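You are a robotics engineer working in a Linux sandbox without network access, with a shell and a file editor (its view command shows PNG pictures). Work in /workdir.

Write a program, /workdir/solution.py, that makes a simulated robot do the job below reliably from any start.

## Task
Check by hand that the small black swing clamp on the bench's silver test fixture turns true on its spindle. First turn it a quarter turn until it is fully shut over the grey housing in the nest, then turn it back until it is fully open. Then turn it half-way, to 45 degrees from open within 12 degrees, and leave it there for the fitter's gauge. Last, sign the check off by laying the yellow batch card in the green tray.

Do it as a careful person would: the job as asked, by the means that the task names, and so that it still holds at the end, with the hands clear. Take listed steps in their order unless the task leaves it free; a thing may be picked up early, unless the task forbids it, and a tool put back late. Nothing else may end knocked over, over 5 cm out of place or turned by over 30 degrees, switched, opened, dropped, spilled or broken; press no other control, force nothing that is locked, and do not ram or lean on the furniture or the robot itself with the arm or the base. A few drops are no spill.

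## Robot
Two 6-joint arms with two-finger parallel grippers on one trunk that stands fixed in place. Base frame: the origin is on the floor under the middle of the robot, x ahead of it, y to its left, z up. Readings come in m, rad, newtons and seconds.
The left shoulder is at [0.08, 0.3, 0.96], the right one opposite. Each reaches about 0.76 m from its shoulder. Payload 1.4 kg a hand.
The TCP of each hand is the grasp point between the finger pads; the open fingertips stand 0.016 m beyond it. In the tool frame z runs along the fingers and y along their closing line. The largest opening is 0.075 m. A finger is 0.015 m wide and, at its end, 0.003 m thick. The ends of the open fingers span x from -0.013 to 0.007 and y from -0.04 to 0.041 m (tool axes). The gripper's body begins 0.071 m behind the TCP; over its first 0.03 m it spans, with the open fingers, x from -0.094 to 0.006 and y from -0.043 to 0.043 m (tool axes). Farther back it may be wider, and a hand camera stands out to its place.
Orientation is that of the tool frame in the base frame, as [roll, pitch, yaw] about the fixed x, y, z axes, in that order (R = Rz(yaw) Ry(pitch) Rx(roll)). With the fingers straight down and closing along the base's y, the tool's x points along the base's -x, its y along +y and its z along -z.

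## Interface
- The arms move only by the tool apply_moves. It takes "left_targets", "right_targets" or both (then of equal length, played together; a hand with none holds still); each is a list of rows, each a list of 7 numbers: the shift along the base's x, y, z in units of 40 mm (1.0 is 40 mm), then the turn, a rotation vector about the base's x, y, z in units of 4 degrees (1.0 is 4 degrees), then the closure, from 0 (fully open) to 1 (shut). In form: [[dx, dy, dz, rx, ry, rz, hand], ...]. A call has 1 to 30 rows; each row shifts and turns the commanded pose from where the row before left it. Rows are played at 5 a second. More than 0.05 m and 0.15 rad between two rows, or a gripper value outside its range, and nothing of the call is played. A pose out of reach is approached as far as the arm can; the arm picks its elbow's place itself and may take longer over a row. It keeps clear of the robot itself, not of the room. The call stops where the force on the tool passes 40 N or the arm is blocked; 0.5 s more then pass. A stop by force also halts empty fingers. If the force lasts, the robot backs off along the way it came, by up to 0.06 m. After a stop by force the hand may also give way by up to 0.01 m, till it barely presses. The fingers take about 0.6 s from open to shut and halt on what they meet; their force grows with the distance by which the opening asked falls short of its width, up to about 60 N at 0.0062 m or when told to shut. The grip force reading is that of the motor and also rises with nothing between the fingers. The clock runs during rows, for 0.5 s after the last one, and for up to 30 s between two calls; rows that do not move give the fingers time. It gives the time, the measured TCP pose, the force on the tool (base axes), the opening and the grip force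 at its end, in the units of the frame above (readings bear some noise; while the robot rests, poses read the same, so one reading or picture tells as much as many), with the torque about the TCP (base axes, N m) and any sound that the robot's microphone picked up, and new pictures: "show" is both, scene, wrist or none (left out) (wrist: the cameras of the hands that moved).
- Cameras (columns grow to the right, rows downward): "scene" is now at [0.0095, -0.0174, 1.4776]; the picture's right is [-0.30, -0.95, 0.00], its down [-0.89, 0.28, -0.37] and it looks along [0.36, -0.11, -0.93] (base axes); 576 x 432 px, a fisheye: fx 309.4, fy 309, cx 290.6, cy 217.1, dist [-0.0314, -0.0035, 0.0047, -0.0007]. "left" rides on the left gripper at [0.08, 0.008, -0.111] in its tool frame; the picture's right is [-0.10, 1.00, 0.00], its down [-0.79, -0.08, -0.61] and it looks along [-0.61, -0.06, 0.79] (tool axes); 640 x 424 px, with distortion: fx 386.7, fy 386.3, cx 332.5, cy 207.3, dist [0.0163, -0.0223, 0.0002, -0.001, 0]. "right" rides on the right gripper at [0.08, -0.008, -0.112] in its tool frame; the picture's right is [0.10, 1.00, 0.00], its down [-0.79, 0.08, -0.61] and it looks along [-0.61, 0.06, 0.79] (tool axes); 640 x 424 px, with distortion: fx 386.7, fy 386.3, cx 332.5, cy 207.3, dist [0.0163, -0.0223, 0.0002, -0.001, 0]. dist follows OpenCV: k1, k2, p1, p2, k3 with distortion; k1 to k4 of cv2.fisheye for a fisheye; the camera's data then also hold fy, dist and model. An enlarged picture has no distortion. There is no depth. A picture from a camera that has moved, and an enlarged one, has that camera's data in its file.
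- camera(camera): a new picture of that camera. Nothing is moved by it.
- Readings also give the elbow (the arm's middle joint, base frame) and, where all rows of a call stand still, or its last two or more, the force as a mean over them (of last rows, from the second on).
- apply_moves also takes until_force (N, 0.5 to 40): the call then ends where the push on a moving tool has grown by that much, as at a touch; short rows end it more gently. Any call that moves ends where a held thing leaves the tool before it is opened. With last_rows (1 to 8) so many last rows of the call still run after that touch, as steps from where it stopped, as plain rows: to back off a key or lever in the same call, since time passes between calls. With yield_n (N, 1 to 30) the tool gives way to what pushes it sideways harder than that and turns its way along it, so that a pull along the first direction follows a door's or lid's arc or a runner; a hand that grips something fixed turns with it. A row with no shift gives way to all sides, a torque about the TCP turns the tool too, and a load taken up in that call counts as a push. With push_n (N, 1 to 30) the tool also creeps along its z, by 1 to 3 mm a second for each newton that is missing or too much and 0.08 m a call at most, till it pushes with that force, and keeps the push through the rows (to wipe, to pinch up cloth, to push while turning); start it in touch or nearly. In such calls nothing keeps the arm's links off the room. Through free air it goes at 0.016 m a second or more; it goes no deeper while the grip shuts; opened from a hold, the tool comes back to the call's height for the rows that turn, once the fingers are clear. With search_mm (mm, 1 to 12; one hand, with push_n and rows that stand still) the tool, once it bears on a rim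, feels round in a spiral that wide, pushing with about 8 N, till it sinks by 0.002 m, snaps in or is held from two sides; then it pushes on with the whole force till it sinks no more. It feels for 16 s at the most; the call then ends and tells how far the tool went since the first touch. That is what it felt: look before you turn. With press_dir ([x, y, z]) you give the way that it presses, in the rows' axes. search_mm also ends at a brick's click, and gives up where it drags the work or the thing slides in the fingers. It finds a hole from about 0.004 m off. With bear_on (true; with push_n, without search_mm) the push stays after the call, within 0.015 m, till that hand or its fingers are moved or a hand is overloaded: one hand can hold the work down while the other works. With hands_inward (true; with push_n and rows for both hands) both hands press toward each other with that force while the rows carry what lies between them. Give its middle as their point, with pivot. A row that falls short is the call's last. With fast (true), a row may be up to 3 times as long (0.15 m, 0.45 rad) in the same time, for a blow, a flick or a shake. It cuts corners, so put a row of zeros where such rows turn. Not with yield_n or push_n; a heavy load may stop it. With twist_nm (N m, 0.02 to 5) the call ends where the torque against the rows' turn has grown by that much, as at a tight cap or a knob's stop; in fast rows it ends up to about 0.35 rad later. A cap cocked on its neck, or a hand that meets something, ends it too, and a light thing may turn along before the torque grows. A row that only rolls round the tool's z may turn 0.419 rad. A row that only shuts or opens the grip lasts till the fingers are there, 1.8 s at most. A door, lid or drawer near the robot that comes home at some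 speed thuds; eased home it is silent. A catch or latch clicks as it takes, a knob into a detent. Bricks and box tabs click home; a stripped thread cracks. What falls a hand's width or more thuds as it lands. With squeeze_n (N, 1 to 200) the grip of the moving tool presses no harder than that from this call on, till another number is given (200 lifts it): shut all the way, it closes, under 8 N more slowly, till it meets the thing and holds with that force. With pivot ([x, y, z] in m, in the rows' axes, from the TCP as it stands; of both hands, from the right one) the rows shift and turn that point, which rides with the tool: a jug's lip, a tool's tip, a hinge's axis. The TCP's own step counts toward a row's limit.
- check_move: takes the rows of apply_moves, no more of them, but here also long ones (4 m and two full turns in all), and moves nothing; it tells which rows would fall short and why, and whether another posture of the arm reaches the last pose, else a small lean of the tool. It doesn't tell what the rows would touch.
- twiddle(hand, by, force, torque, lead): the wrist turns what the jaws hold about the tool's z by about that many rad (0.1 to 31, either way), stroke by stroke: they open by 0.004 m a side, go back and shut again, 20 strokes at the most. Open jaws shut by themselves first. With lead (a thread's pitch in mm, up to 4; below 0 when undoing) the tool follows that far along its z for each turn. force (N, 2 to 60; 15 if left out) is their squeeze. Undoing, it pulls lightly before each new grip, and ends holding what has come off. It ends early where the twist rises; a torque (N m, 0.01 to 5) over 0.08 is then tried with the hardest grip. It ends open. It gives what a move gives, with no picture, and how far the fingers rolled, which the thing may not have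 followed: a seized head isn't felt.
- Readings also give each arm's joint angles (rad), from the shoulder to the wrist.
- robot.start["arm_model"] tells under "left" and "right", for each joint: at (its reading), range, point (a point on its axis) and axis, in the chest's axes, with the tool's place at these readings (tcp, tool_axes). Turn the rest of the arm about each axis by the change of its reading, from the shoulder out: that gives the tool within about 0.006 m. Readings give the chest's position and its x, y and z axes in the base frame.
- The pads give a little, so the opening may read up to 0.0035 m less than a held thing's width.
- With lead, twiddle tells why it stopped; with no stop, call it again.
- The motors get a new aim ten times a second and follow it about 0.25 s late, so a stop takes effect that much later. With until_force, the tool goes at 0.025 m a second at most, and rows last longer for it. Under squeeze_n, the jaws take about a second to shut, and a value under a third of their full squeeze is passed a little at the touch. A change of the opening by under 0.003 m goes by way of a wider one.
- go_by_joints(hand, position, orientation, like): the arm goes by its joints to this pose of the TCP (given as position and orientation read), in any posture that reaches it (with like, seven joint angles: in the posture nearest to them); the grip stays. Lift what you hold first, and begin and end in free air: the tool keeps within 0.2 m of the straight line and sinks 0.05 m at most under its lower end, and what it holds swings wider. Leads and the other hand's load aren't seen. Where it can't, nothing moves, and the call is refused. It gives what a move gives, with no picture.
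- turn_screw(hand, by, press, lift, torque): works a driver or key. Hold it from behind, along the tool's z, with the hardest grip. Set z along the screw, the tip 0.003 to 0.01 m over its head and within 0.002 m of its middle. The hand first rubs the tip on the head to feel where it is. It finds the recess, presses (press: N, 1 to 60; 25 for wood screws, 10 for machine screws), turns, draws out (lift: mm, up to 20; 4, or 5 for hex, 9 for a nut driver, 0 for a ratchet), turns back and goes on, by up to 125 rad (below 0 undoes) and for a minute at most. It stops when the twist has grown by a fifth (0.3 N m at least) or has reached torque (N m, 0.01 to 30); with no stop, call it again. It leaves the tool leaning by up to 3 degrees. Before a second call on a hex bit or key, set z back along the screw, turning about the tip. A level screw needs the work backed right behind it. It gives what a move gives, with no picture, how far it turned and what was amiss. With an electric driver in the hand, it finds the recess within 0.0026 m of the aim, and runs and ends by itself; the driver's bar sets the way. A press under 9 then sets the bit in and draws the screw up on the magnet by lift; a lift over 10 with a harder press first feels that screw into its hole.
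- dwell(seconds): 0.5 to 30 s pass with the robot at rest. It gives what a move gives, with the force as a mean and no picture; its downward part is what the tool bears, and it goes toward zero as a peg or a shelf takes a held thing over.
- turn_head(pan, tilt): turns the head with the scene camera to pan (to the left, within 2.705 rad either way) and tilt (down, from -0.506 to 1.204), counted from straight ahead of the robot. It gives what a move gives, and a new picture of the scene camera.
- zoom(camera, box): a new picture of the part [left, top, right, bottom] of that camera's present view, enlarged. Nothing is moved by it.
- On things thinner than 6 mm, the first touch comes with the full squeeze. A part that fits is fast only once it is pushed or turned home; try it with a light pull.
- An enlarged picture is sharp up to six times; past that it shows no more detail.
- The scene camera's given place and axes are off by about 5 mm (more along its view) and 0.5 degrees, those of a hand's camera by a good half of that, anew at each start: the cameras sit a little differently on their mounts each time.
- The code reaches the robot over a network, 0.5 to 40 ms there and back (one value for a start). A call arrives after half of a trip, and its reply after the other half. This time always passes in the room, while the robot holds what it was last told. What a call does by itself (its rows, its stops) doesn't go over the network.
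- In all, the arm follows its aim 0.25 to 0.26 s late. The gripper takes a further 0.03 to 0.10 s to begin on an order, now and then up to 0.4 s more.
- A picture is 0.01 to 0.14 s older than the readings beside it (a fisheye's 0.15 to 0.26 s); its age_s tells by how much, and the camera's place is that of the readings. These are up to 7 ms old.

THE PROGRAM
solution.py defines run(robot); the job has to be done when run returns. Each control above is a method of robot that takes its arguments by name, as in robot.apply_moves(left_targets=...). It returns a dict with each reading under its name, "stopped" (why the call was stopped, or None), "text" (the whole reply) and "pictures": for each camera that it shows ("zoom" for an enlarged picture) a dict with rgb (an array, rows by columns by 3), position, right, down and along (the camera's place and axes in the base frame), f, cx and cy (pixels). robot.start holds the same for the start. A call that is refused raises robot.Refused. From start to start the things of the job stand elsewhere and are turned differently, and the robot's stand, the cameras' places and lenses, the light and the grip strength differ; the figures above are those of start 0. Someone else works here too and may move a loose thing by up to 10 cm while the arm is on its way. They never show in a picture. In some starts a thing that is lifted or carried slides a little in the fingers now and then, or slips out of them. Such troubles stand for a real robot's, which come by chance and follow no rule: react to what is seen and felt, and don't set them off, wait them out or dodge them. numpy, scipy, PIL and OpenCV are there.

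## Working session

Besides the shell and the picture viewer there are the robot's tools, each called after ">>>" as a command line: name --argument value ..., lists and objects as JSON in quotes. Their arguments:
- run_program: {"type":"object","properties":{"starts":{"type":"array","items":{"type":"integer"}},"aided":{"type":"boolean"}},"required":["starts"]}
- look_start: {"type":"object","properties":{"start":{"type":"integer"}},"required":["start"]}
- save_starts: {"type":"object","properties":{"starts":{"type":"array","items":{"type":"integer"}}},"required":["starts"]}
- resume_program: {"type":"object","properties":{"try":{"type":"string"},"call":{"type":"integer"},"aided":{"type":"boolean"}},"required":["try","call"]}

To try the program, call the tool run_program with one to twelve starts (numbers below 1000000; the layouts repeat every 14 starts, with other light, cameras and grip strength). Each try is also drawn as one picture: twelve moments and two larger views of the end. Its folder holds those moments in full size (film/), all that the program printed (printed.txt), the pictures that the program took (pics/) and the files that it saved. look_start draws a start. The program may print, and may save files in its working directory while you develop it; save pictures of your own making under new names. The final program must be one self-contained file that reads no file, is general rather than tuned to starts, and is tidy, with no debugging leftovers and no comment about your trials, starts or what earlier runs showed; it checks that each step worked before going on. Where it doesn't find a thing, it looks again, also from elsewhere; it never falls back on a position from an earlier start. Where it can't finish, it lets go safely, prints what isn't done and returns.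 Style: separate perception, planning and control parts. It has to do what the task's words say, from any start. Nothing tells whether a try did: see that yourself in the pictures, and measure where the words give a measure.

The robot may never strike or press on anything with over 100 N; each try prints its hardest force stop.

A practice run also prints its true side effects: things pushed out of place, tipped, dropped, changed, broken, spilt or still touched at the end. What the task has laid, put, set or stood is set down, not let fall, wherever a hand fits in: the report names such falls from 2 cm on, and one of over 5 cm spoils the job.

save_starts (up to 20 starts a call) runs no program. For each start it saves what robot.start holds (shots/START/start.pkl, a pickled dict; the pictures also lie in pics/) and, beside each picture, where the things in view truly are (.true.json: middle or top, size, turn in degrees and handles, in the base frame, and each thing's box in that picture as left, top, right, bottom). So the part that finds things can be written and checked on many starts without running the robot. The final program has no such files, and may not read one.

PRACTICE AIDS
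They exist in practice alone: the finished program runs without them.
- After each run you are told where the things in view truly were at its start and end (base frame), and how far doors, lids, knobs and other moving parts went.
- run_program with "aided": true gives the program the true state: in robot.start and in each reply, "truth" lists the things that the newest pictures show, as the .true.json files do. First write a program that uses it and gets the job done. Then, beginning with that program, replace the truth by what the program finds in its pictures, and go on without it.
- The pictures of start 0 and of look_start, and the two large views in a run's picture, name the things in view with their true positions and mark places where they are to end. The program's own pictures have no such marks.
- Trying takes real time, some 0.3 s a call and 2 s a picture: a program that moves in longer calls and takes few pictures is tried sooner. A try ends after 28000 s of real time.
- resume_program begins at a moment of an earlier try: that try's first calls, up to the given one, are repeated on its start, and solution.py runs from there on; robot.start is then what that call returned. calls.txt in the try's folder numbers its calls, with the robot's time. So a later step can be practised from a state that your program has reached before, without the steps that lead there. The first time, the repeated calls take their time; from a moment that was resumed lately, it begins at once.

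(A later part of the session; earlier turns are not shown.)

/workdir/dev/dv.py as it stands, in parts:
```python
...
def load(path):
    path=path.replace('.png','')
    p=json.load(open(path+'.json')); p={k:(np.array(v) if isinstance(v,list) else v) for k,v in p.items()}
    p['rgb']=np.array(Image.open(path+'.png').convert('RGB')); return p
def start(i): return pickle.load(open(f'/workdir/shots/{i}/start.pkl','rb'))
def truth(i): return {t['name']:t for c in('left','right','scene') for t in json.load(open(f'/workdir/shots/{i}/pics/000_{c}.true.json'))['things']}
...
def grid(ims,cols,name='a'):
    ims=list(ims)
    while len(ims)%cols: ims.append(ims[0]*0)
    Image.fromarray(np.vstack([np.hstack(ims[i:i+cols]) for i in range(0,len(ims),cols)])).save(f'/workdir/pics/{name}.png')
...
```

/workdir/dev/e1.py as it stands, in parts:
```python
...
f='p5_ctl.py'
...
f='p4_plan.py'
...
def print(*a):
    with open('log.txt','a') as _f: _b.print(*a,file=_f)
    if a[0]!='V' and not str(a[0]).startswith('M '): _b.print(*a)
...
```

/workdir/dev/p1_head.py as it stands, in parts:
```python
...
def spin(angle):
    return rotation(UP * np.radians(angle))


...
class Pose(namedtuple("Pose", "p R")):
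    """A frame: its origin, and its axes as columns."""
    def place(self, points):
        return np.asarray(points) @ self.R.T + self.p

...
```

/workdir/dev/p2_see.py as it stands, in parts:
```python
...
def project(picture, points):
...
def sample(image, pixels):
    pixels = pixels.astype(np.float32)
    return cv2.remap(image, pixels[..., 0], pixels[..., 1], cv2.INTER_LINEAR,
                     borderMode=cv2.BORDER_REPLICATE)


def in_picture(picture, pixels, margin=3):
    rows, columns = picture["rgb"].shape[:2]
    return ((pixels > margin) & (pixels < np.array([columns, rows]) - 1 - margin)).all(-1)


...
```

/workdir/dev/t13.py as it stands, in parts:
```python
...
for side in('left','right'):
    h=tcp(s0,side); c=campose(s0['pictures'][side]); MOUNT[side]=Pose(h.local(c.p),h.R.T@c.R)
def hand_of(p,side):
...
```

View /workdir/pics/a.png

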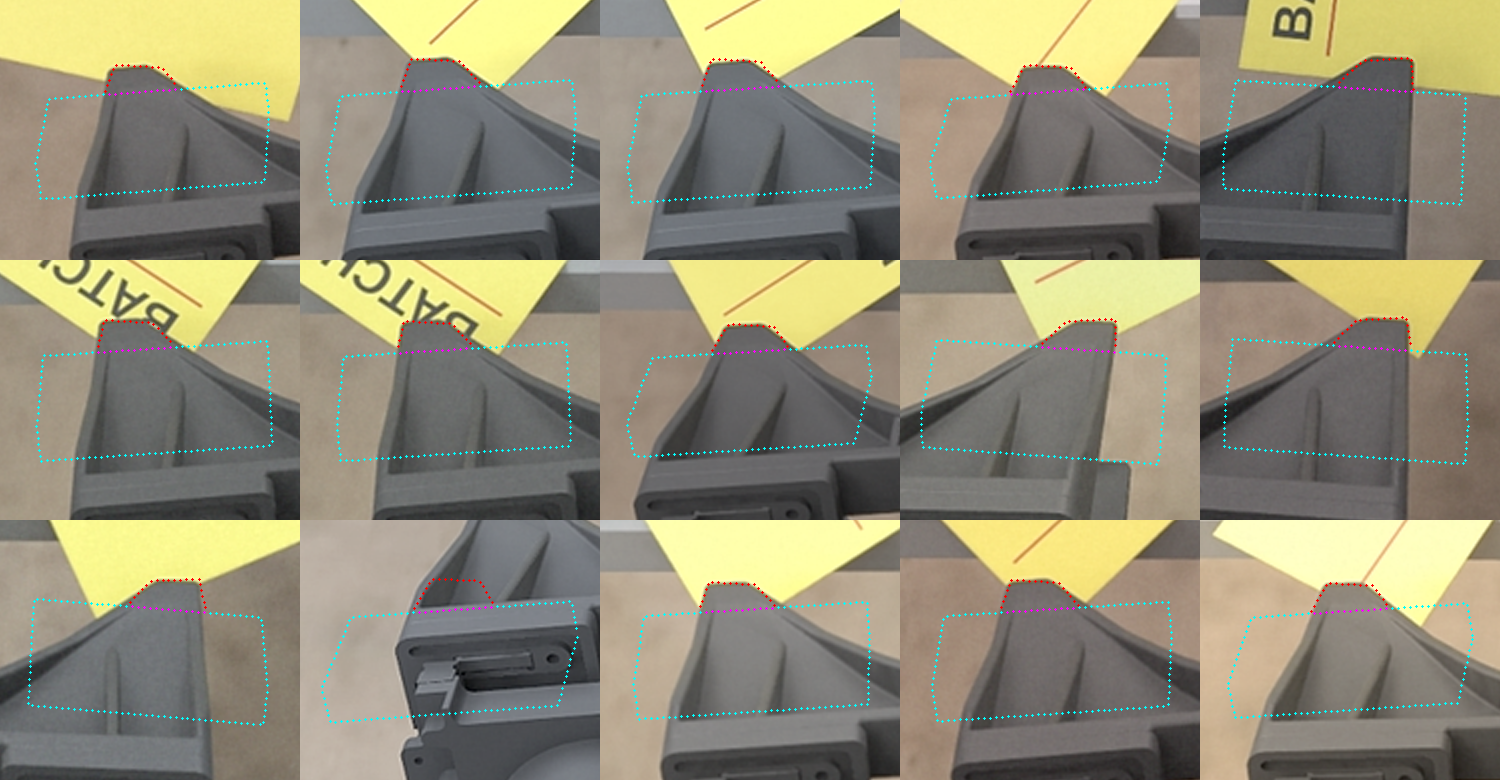

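>>> save_starts --starts '[20,21,22,23,24,25,26,27,28,29,30,31,32,33,34,35,36,37,38,39]'

```text
shots/20: start.pkl, pics/000_scene.true.json, pics/000_right.true.json, pics/000_left.true.json
shots/21: start.pkl, pics/000_scene.true.json, pics/000_right.true.json, pics/000_left.true.json
shots/22: start.pkl, pics/000_scene.true.json, pics/000_right.true.json, pics/000_left.true.json
shots/23: start.pkl, pics/000_scene.true.json, pics/000_right.true.json, pics/000_left.true.json
shots/24: start.pkl, pics/000_scene.true.json, pics/000_right.true.json, pics/000_left.true.json
shots/25: start.pkl, pics/000_scene.true.json, pics/000_right.true.json, pics/000_left.true.json
shots/26: start.pkl, pics/000_scene.true.json, pics/000_right.true.json, pics/000_left.true.json
shots/27: start.pkl, pics/000_scene.true.json, pics/000_right.true.json, pics/000_left.true.json
shots/28: start.pkl, pics/000_scene.true.json, pics/000_right.true.json, pics/000_left.true.json
shots/29: start.pkl, pics/000_scene.true.json, pics/000_right.true.json, pics/000_left.true.json
shots/30: start.pkl, pics/000_scene.true.json, pics/000_right.true.json, pics/000_left.true.json
shots/31: start.pkl, pics/000_scene.true.json, pics/000_right.true.json, pics/000_left.true.json
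shots/32: start.pkl, pics/000_scene.true.json, pics/000_right.true.json, pics/000_left.true.json
shots/33: start.pkl, pics/000_scene.true.json, pics/000_right.true.json, pics/000_left.true.json
shots/34: start.pkl, pics/000_scene.true.json, pics/000_right.true.json, pics/000_left.true.json
shots/35: start.pkl, pics/000_scene.true.json, pics/000_right.true.json, pics/000_left.true.json
shots/36: start.pkl, pics/000_scene.true.json, pics/000_right.true.json, pics/000_left.true.json
shots/37: start.pkl, pics/000_scene.true.json, pics/000_right.true.json, pics/000_left.true.json
shots/38: start.pkl, pics/000_scene.true.json, pics/000_right.true.json, pics/000_left.true.json
shots/39: start.pkl, pics/000_scene.true.json, pics/000_right.true.json, pics/000_left.true.json
```

>>> save_starts --starts '[40,41,42,43,44,45,46,47,48,49,50,51,52,53,54,55,56,57,58,59]'

```text
shots/40: start.pkl, pics/000_scene.true.json, pics/000_right.true.json, pics/000_left.true.json
shots/41: start.pkl, pics/000_scene.true.json, pics/000_right.true.json, pics/000_left.true.json
shots/42: start.pkl, pics/000_scene.true.json, pics/000_right.true.json, pics/000_left.true.json
shots/43: start.pkl, pics/000_scene.true.json, pics/000_right.true.json, pics/000_left.true.json
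shots/44: start.pkl, pics/000_scene.true.json, pics/000_right.true.json, pics/000_left.true.json
shots/45: start.pkl, pics/000_scene.true.json, pics/000_right.true.json, pics/000_left.true.json
shots/46: start.pkl, pics/000_scene.true.json, pics/000_right.true.json, pics/000_left.true.json
shots/47: start.pkl, pics/000_scene.true.json, pics/000_right.true.json, pics/000_left.true.json
shots/48: start.pkl, pics/000_scene.true.json, pics/000_right.true.json, pics/000_left.true.json
shots/49: start.pkl, pics/000_scene.true.json, pics/000_right.true.json, pics/000_left.true.json
shots/50: start.pkl, pics/000_scene.true.json, pics/000_right.true.json, pics/000_left.true.json
shots/51: start.pkl, pics/000_scene.true.json, pics/000_right.true.json, pics/000_left.true.json
shots/52: start.pkl, pics/000_scene.true.json, pics/000_right.true.json, pics/000_left.true.json
shots/53: start.pkl, pics/000_scene.true.json, pics/000_right.true.json, pics/000_left.true.json
shots/54: start.pkl, pics/000_scene.true.json, pics/000_right.true.json, pics/000_left.true.json
shots/55: start.pkl, pics/000_scene.true.json, pics/000_right.true.json, pics/000_left.true.json
shots/56: start.pkl, pics/000_scene.true.json, pics/000_right.true.json, pics/000_left.true.json
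shots/57: start.pkl, pics/000_scene.true.json, pics/000_right.true.json, pics/000_left.true.json
shots/58: start.pkl, pics/000_scene.true.json, pics/000_right.true.json, pics/000_left.true.json
shots/59: start.pkl, pics/000_scene.true.json, pics/000_right.true.json, pics/000_left.true.json
```

>>> save_starts --starts '[60,61,62,63,64,65,66,67,68,69,70,71,72,73,74,75,76,77,78,79]'

```text
shots/60: start.pkl, pics/000_scene.true.json, pics/000_right.true.json, pics/000_left.true.json
shots/61: start.pkl, pics/000_scene.true.json, pics/000_right.true.json, pics/000_left.true.json
shots/62: start.pkl, pics/000_scene.true.json, pics/000_right.true.json, pics/000_left.true.json
shots/63: start.pkl, pics/000_scene.true.json, pics/000_right.true.json, pics/000_left.true.json
shots/64: start.pkl, pics/000_scene.true.json, pics/000_right.true.json, pics/000_left.true.json
shots/65: start.pkl, pics/000_scene.true.json, pics/000_right.true.json, pics/000_left.true.json
shots/66: start.pkl, pics/000_scene.true.json, pics/000_right.true.json, pics/000_left.true.json
shots/67: start.pkl, pics/000_scene.true.json, pics/000_right.true.json, pics/000_left.true.json
shots/68: start.pkl, pics/000_scene.true.json, pics/000_right.true.json, pics/000_left.true.json
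shots/69: start.pkl, pics/000_scene.true.json, pics/000_right.true.json, pics/000_left.true.json
shots/70: start.pkl, pics/000_scene.true.json, pics/000_right.true.json, pics/000_left.true.json
shots/71: start.pkl, pics/000_scene.true.json, pics/000_right.true.json, pics/000_left.true.json
shots/72: start.pkl, pics/000_scene.true.json, pics/000_right.true.json, pics/000_left.true.json
shots/73: start.pkl, pics/000_scene.true.json, pics/000_right.true.json, pics/000_left.true.json
shots/74: start.pkl, pics/000_scene.true.json, pics/000_right.true.json, pics/000_left.true.json
shots/75: start.pkl, pics/000_scene.true.json, pics/000_right.true.json, pics/000_left.true.json
shots/76: start.pkl, pics/000_scene.true.json, pics/000_right.true.json, pics/000_left.true.json
shots/77: start.pkl, pics/000_scene.true.json, pics/000_right.true.json, pics/000_left.true.json
shots/78: start.pkl, pics/000_scene.true.json, pics/000_right.true.json, pics/000_left.true.json
shots/79: start.pkl, pics/000_scene.true.json, pics/000_right.true.json, pics/000_left.true.json
```

```bash
cd /workdir/dev && cat > t14.py <<'EOF'
from dv import *
ims=[]
for i in range(80):
    p=start(i)['pictures']['scene']; ims.append(cv2.resize(p['rgb'],(160,120),interpolation=cv2.INTER_AREA).copy()); cv2.putText(ims[-1],str(i),(2,12),0,.4,(255,0,255))
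grid(ims,10)
EOF
python3 t14.py
```

```text
(no output)
```

View /workdir/pics/a.png

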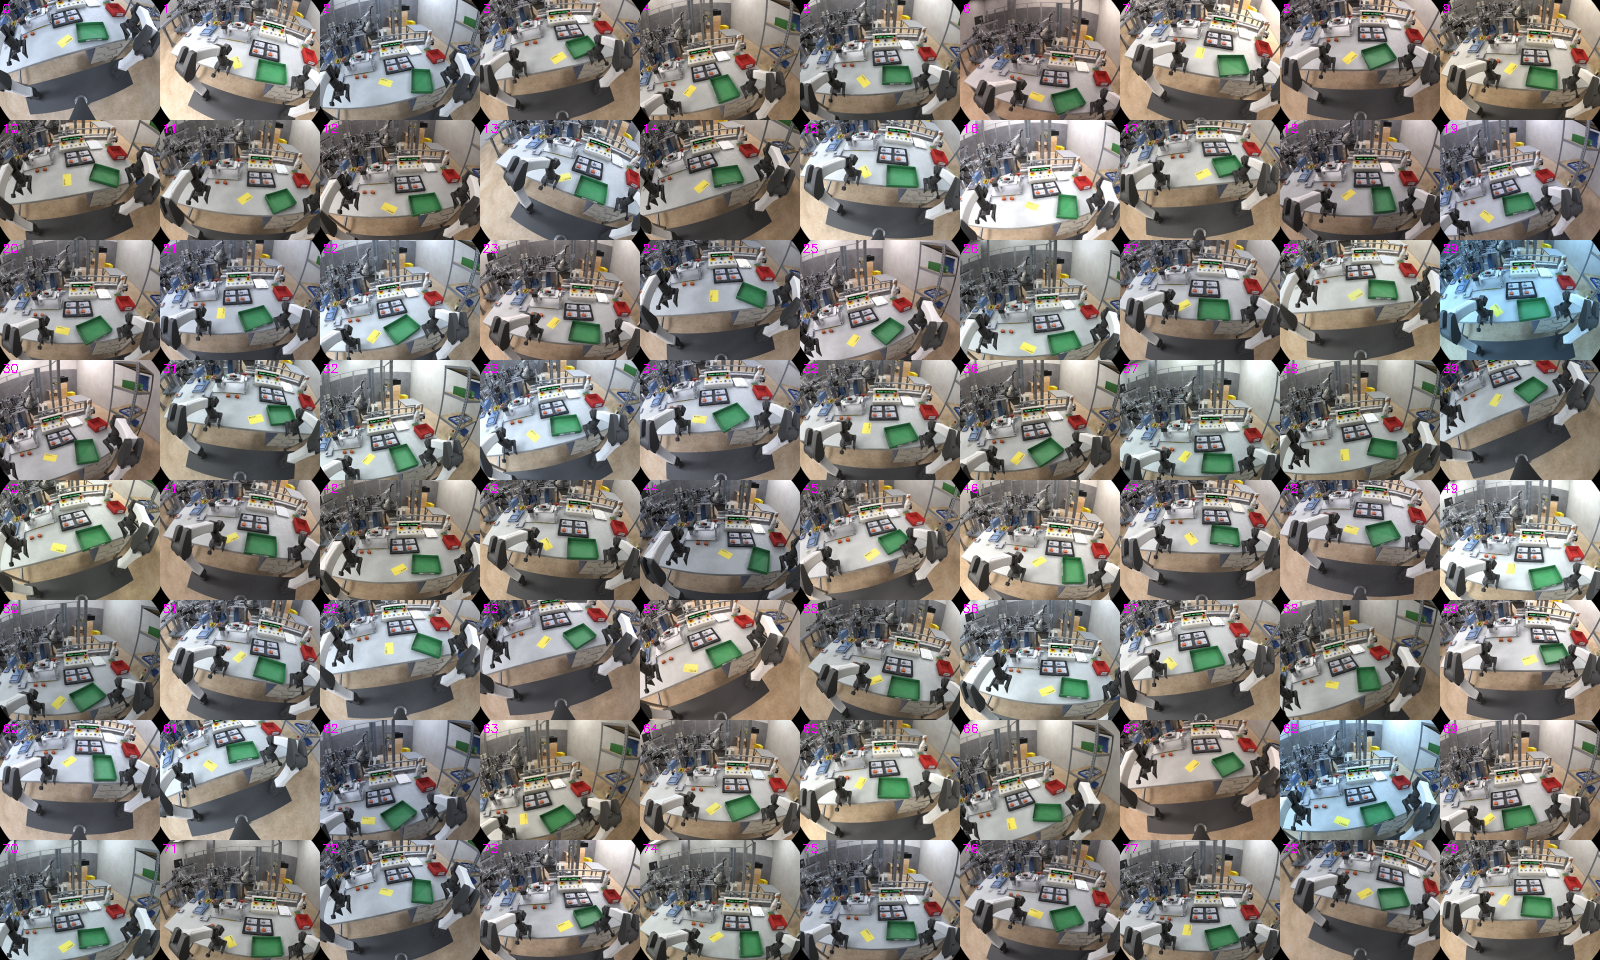

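```bash
cd /workdir/dev && cat > t15.py <<'EOF'
from dv import *
def gains(rgb):
    r,c=rgb.shape[:2]; px=rgb[r//8:r*5//8,c//4:c*3//4].reshape(-1,3).astype(float)
    px=px[(px.min(1)>40)&(px.max(1)<250)]
    return np.median(px.mean(1,keepdims=True)/px,0)
R=[]
for i in range(80):
    p=start(i)['pictures']['scene']; t=truth(i); g=gains(p['rgb'])
    hsv=cv2.cvtColor(cv2.blur(np.clip(p['rgb']*g,0,255).astype(np.uint8),(3,3)),cv2.COLOR_RGB2HSV)
    def med(pts):
        px=project(p,pts); px=px[in_picture(p,px)]; v=sample(hsv,px[None])[0]; v=v[v[:,1]>=np.median(v[:,1])] if len(v) else np.full((1,3),np.nan); return np.median(v,0)
    c=t['batch card']; tr=t['green pass tray']; G=np.array([(x,y,0) for x in np.linspace(-1,1,7) for y in np.linspace(-1,1,7)])
    R.append(np.r_[i,g,med(Pose(np.array(c['centre']),spin(c['yaw'])).place(G*[.04,.02,0])),med(Pose(np.r_[tr['centre'][:2],.885],spin(tr['yaw'])).place(G*[.1,.06,0])),med(G*[.05,.2,0]+[.65,.2,0]),med(G*[.02,.1,0]+[.36,.35,.88])])
R=np.array(R); np.set_printoptions(precision=2,suppress=True,linewidth=200)
print('        i  gains | card hsv | tray hsv | floor hsv | bench')
for n,f in(('min',np.nanmin),('med',np.nanmedian),('max',np.nanmax)): print(n,f(R,0))
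for i in (29,68,16,1,49,60): print(R[i])
print(R[np.argsort(R[:,5])[:5]][:,[0,4,5,6]]); print(R[np.argsort(-R[:,10])[:8]][:,[0,10,11,12]])
EOF
python3 t15.py; cd ..; ls runs/022_start22/pics | grep zoom.png | tr '\n' ' '; grep -n "zoom\|camera" runs/022_start22/calls.txt | sed -n 14,30p | tr '\n' ';'
```

```text
009_zoom.png 011_zoom.png 023_zoom.png 025_zoom.png 028_zoom.png 030_zoom.png 032_zoom.png 034_zoom.png 042_zoom.png 051_zoom.png 062_zoom.png 067_zoom.png 071_zoom.png 075_zoom.png 079_zoom.png 083_zoom.png 086_zoom.png 100_zoom.png 113_zoom.png 115_zoom.png 117_zoom.png 120_zoom.png 122_zoom.png 129_zoom.png 137_zoom.png 146_zoom.png 150_zoom.png 159_zoom.png 35:35 48.1 s camera;36:36 48.2 s zoom;40:40 59.3 s camera;42:42 62.3 s camera;43:43 62.5 s zoom;45:45 64.2 s camera;51:51 75.6 s camera;52:52 75.6 s zoom;55:55 82.0 s camera;56:56 82.0 s zoom;59:59 85.2 s camera;60:60 85.2 s zoom;63:63 88.7 s camera;64:64 88.7 s zoom;67:67 92.3 s camera;68:68 92.3 s zoom;71:71 95.9 s camera;Traceback (most recent call last):
  File "/workdir/dev/t15.py", line 13, in <module>
    R.append(np.r_[i,g,med(Pose(np.array(c['centre']),spin(c['yaw'])).place(G*[.04,.02,0])),med(Pose(np.r_[tr['centre'][:2],.885],spin(tr['yaw'])).place(G*[.1,.06,0])),med(G*[.05,.2,0]+[.65,.2,0]),med(G*[.02,.1,0]+[.36,.35,.88])])
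                                                                                                                                                                                                     ~~~^^^^^^^^^^^^^^^^^^^^^^^^^^^^
  File "/workdir/dev/t15.py", line 11, in med
    px=project(p,pts); px=px[in_picture(p,px)]; v=sample(hsv,px[None])[0]; v=v[v[:,1]>=np.median(v[:,1])] if len(v) else np.full((1,3),np.nan); return np.median(v,0)
                                                  ~~~~~~^^^^^^^^^^^^^^
  File "<string>", line 58, in sample
cv2.error: OpenCV(4.12.0) /io/opencv/modules/imgproc/src/imgwarp.cpp:1703: error: (-215:Assertion failed) !_map1.empty() in function 'remap'
```

```bash
cd /workdir/dev && sed -i 's/v=sample(hsv,px\[None\])\[0\];/v=sample(hsv,px[None])[0] if len(px) else [];/' t15.py && python3 t15.py; cat > t16.py <<'EOF'
from dv import *
d='/workdir/runs/022_start22/pics/'
ims=[]
for n,(x,y,z,h,t) in (('067',(0.458,-0.184,0.952,90.2,26)),('075',(0.446,-0.168,0.979,100.4,28.8)),('071',(0,0,0,0,0))):
    p=load(d+n+'_zoom'); ims.append(cv2.resize(p['rgb'],(480,480)))
grid(ims,3)
EOF
python3 t16.py
```

```text
        i  gains | card hsv | tray hsv | floor hsv | bench
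min [  0.     0.94   0.97   0.83  26.    93.   202.    66.    86.    88.    14.    15.   106.    11.     1.    47.  ]
med [ 39.5    1.     1.     1.    27.5  141.   242.5   69.   120.   132.5   15.75  69.   147.    96.5    6.   183.  ]
max [ 79.     1.3    1.03   1.08  32.   155.   255.    71.   133.   182.   103.5   73.   198.   134.5   24.   255.  ]
[ 29.     1.3    0.97   0.83  27.   142.   255.    70.   118.   153.    15.    69.   167.    27.    23.   232.  ]
[ 68.     1.18   0.99   0.88  28.   145.   255.    70.   128.   136.    16.    65.   148.    97.     7.   215.  ]
[ 16.     0.99   1.01   1.    31.   105.   255.    69.   130.   167.    17.    63.   198.    80.     3.   255.  ]
[  1.     1.02   1.     0.98  30.   120.   255.    69.   122.   167.5   15.    68.   186.    19.     5.   116.  ]
[ 49.     1.02   1.     0.98  29.   111.   255.    69.   125.   182.    16.    66.   185.    24.     5.   255.  ]
[ 60.     1.05   1.01   0.95  30.   128.   255.    69.   105.   153.5   15.    69.   163.5  121.     4.    89.  ]
[[ 28.  30.  93. 231.]
 [ 16.  31. 105. 255.]
 [ 33.  30. 107. 255.]
 [ 59.  30. 109. 255.]
 [ 49.  29. 111. 255.]]
[[ 70.  103.5  15.  169. ]
 [ 74.   23.5  25.  121.5]
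 [  4.   17.   61.  144.5]
 [ 11.   17.   72.  146. ]
 [ 30.   17.   29.  106. ]
 [ 50.   17.   59.  133. ]
 [ 26.   17.   60.  160.5]
 [ 16.   17.   63.  198. ]]
```

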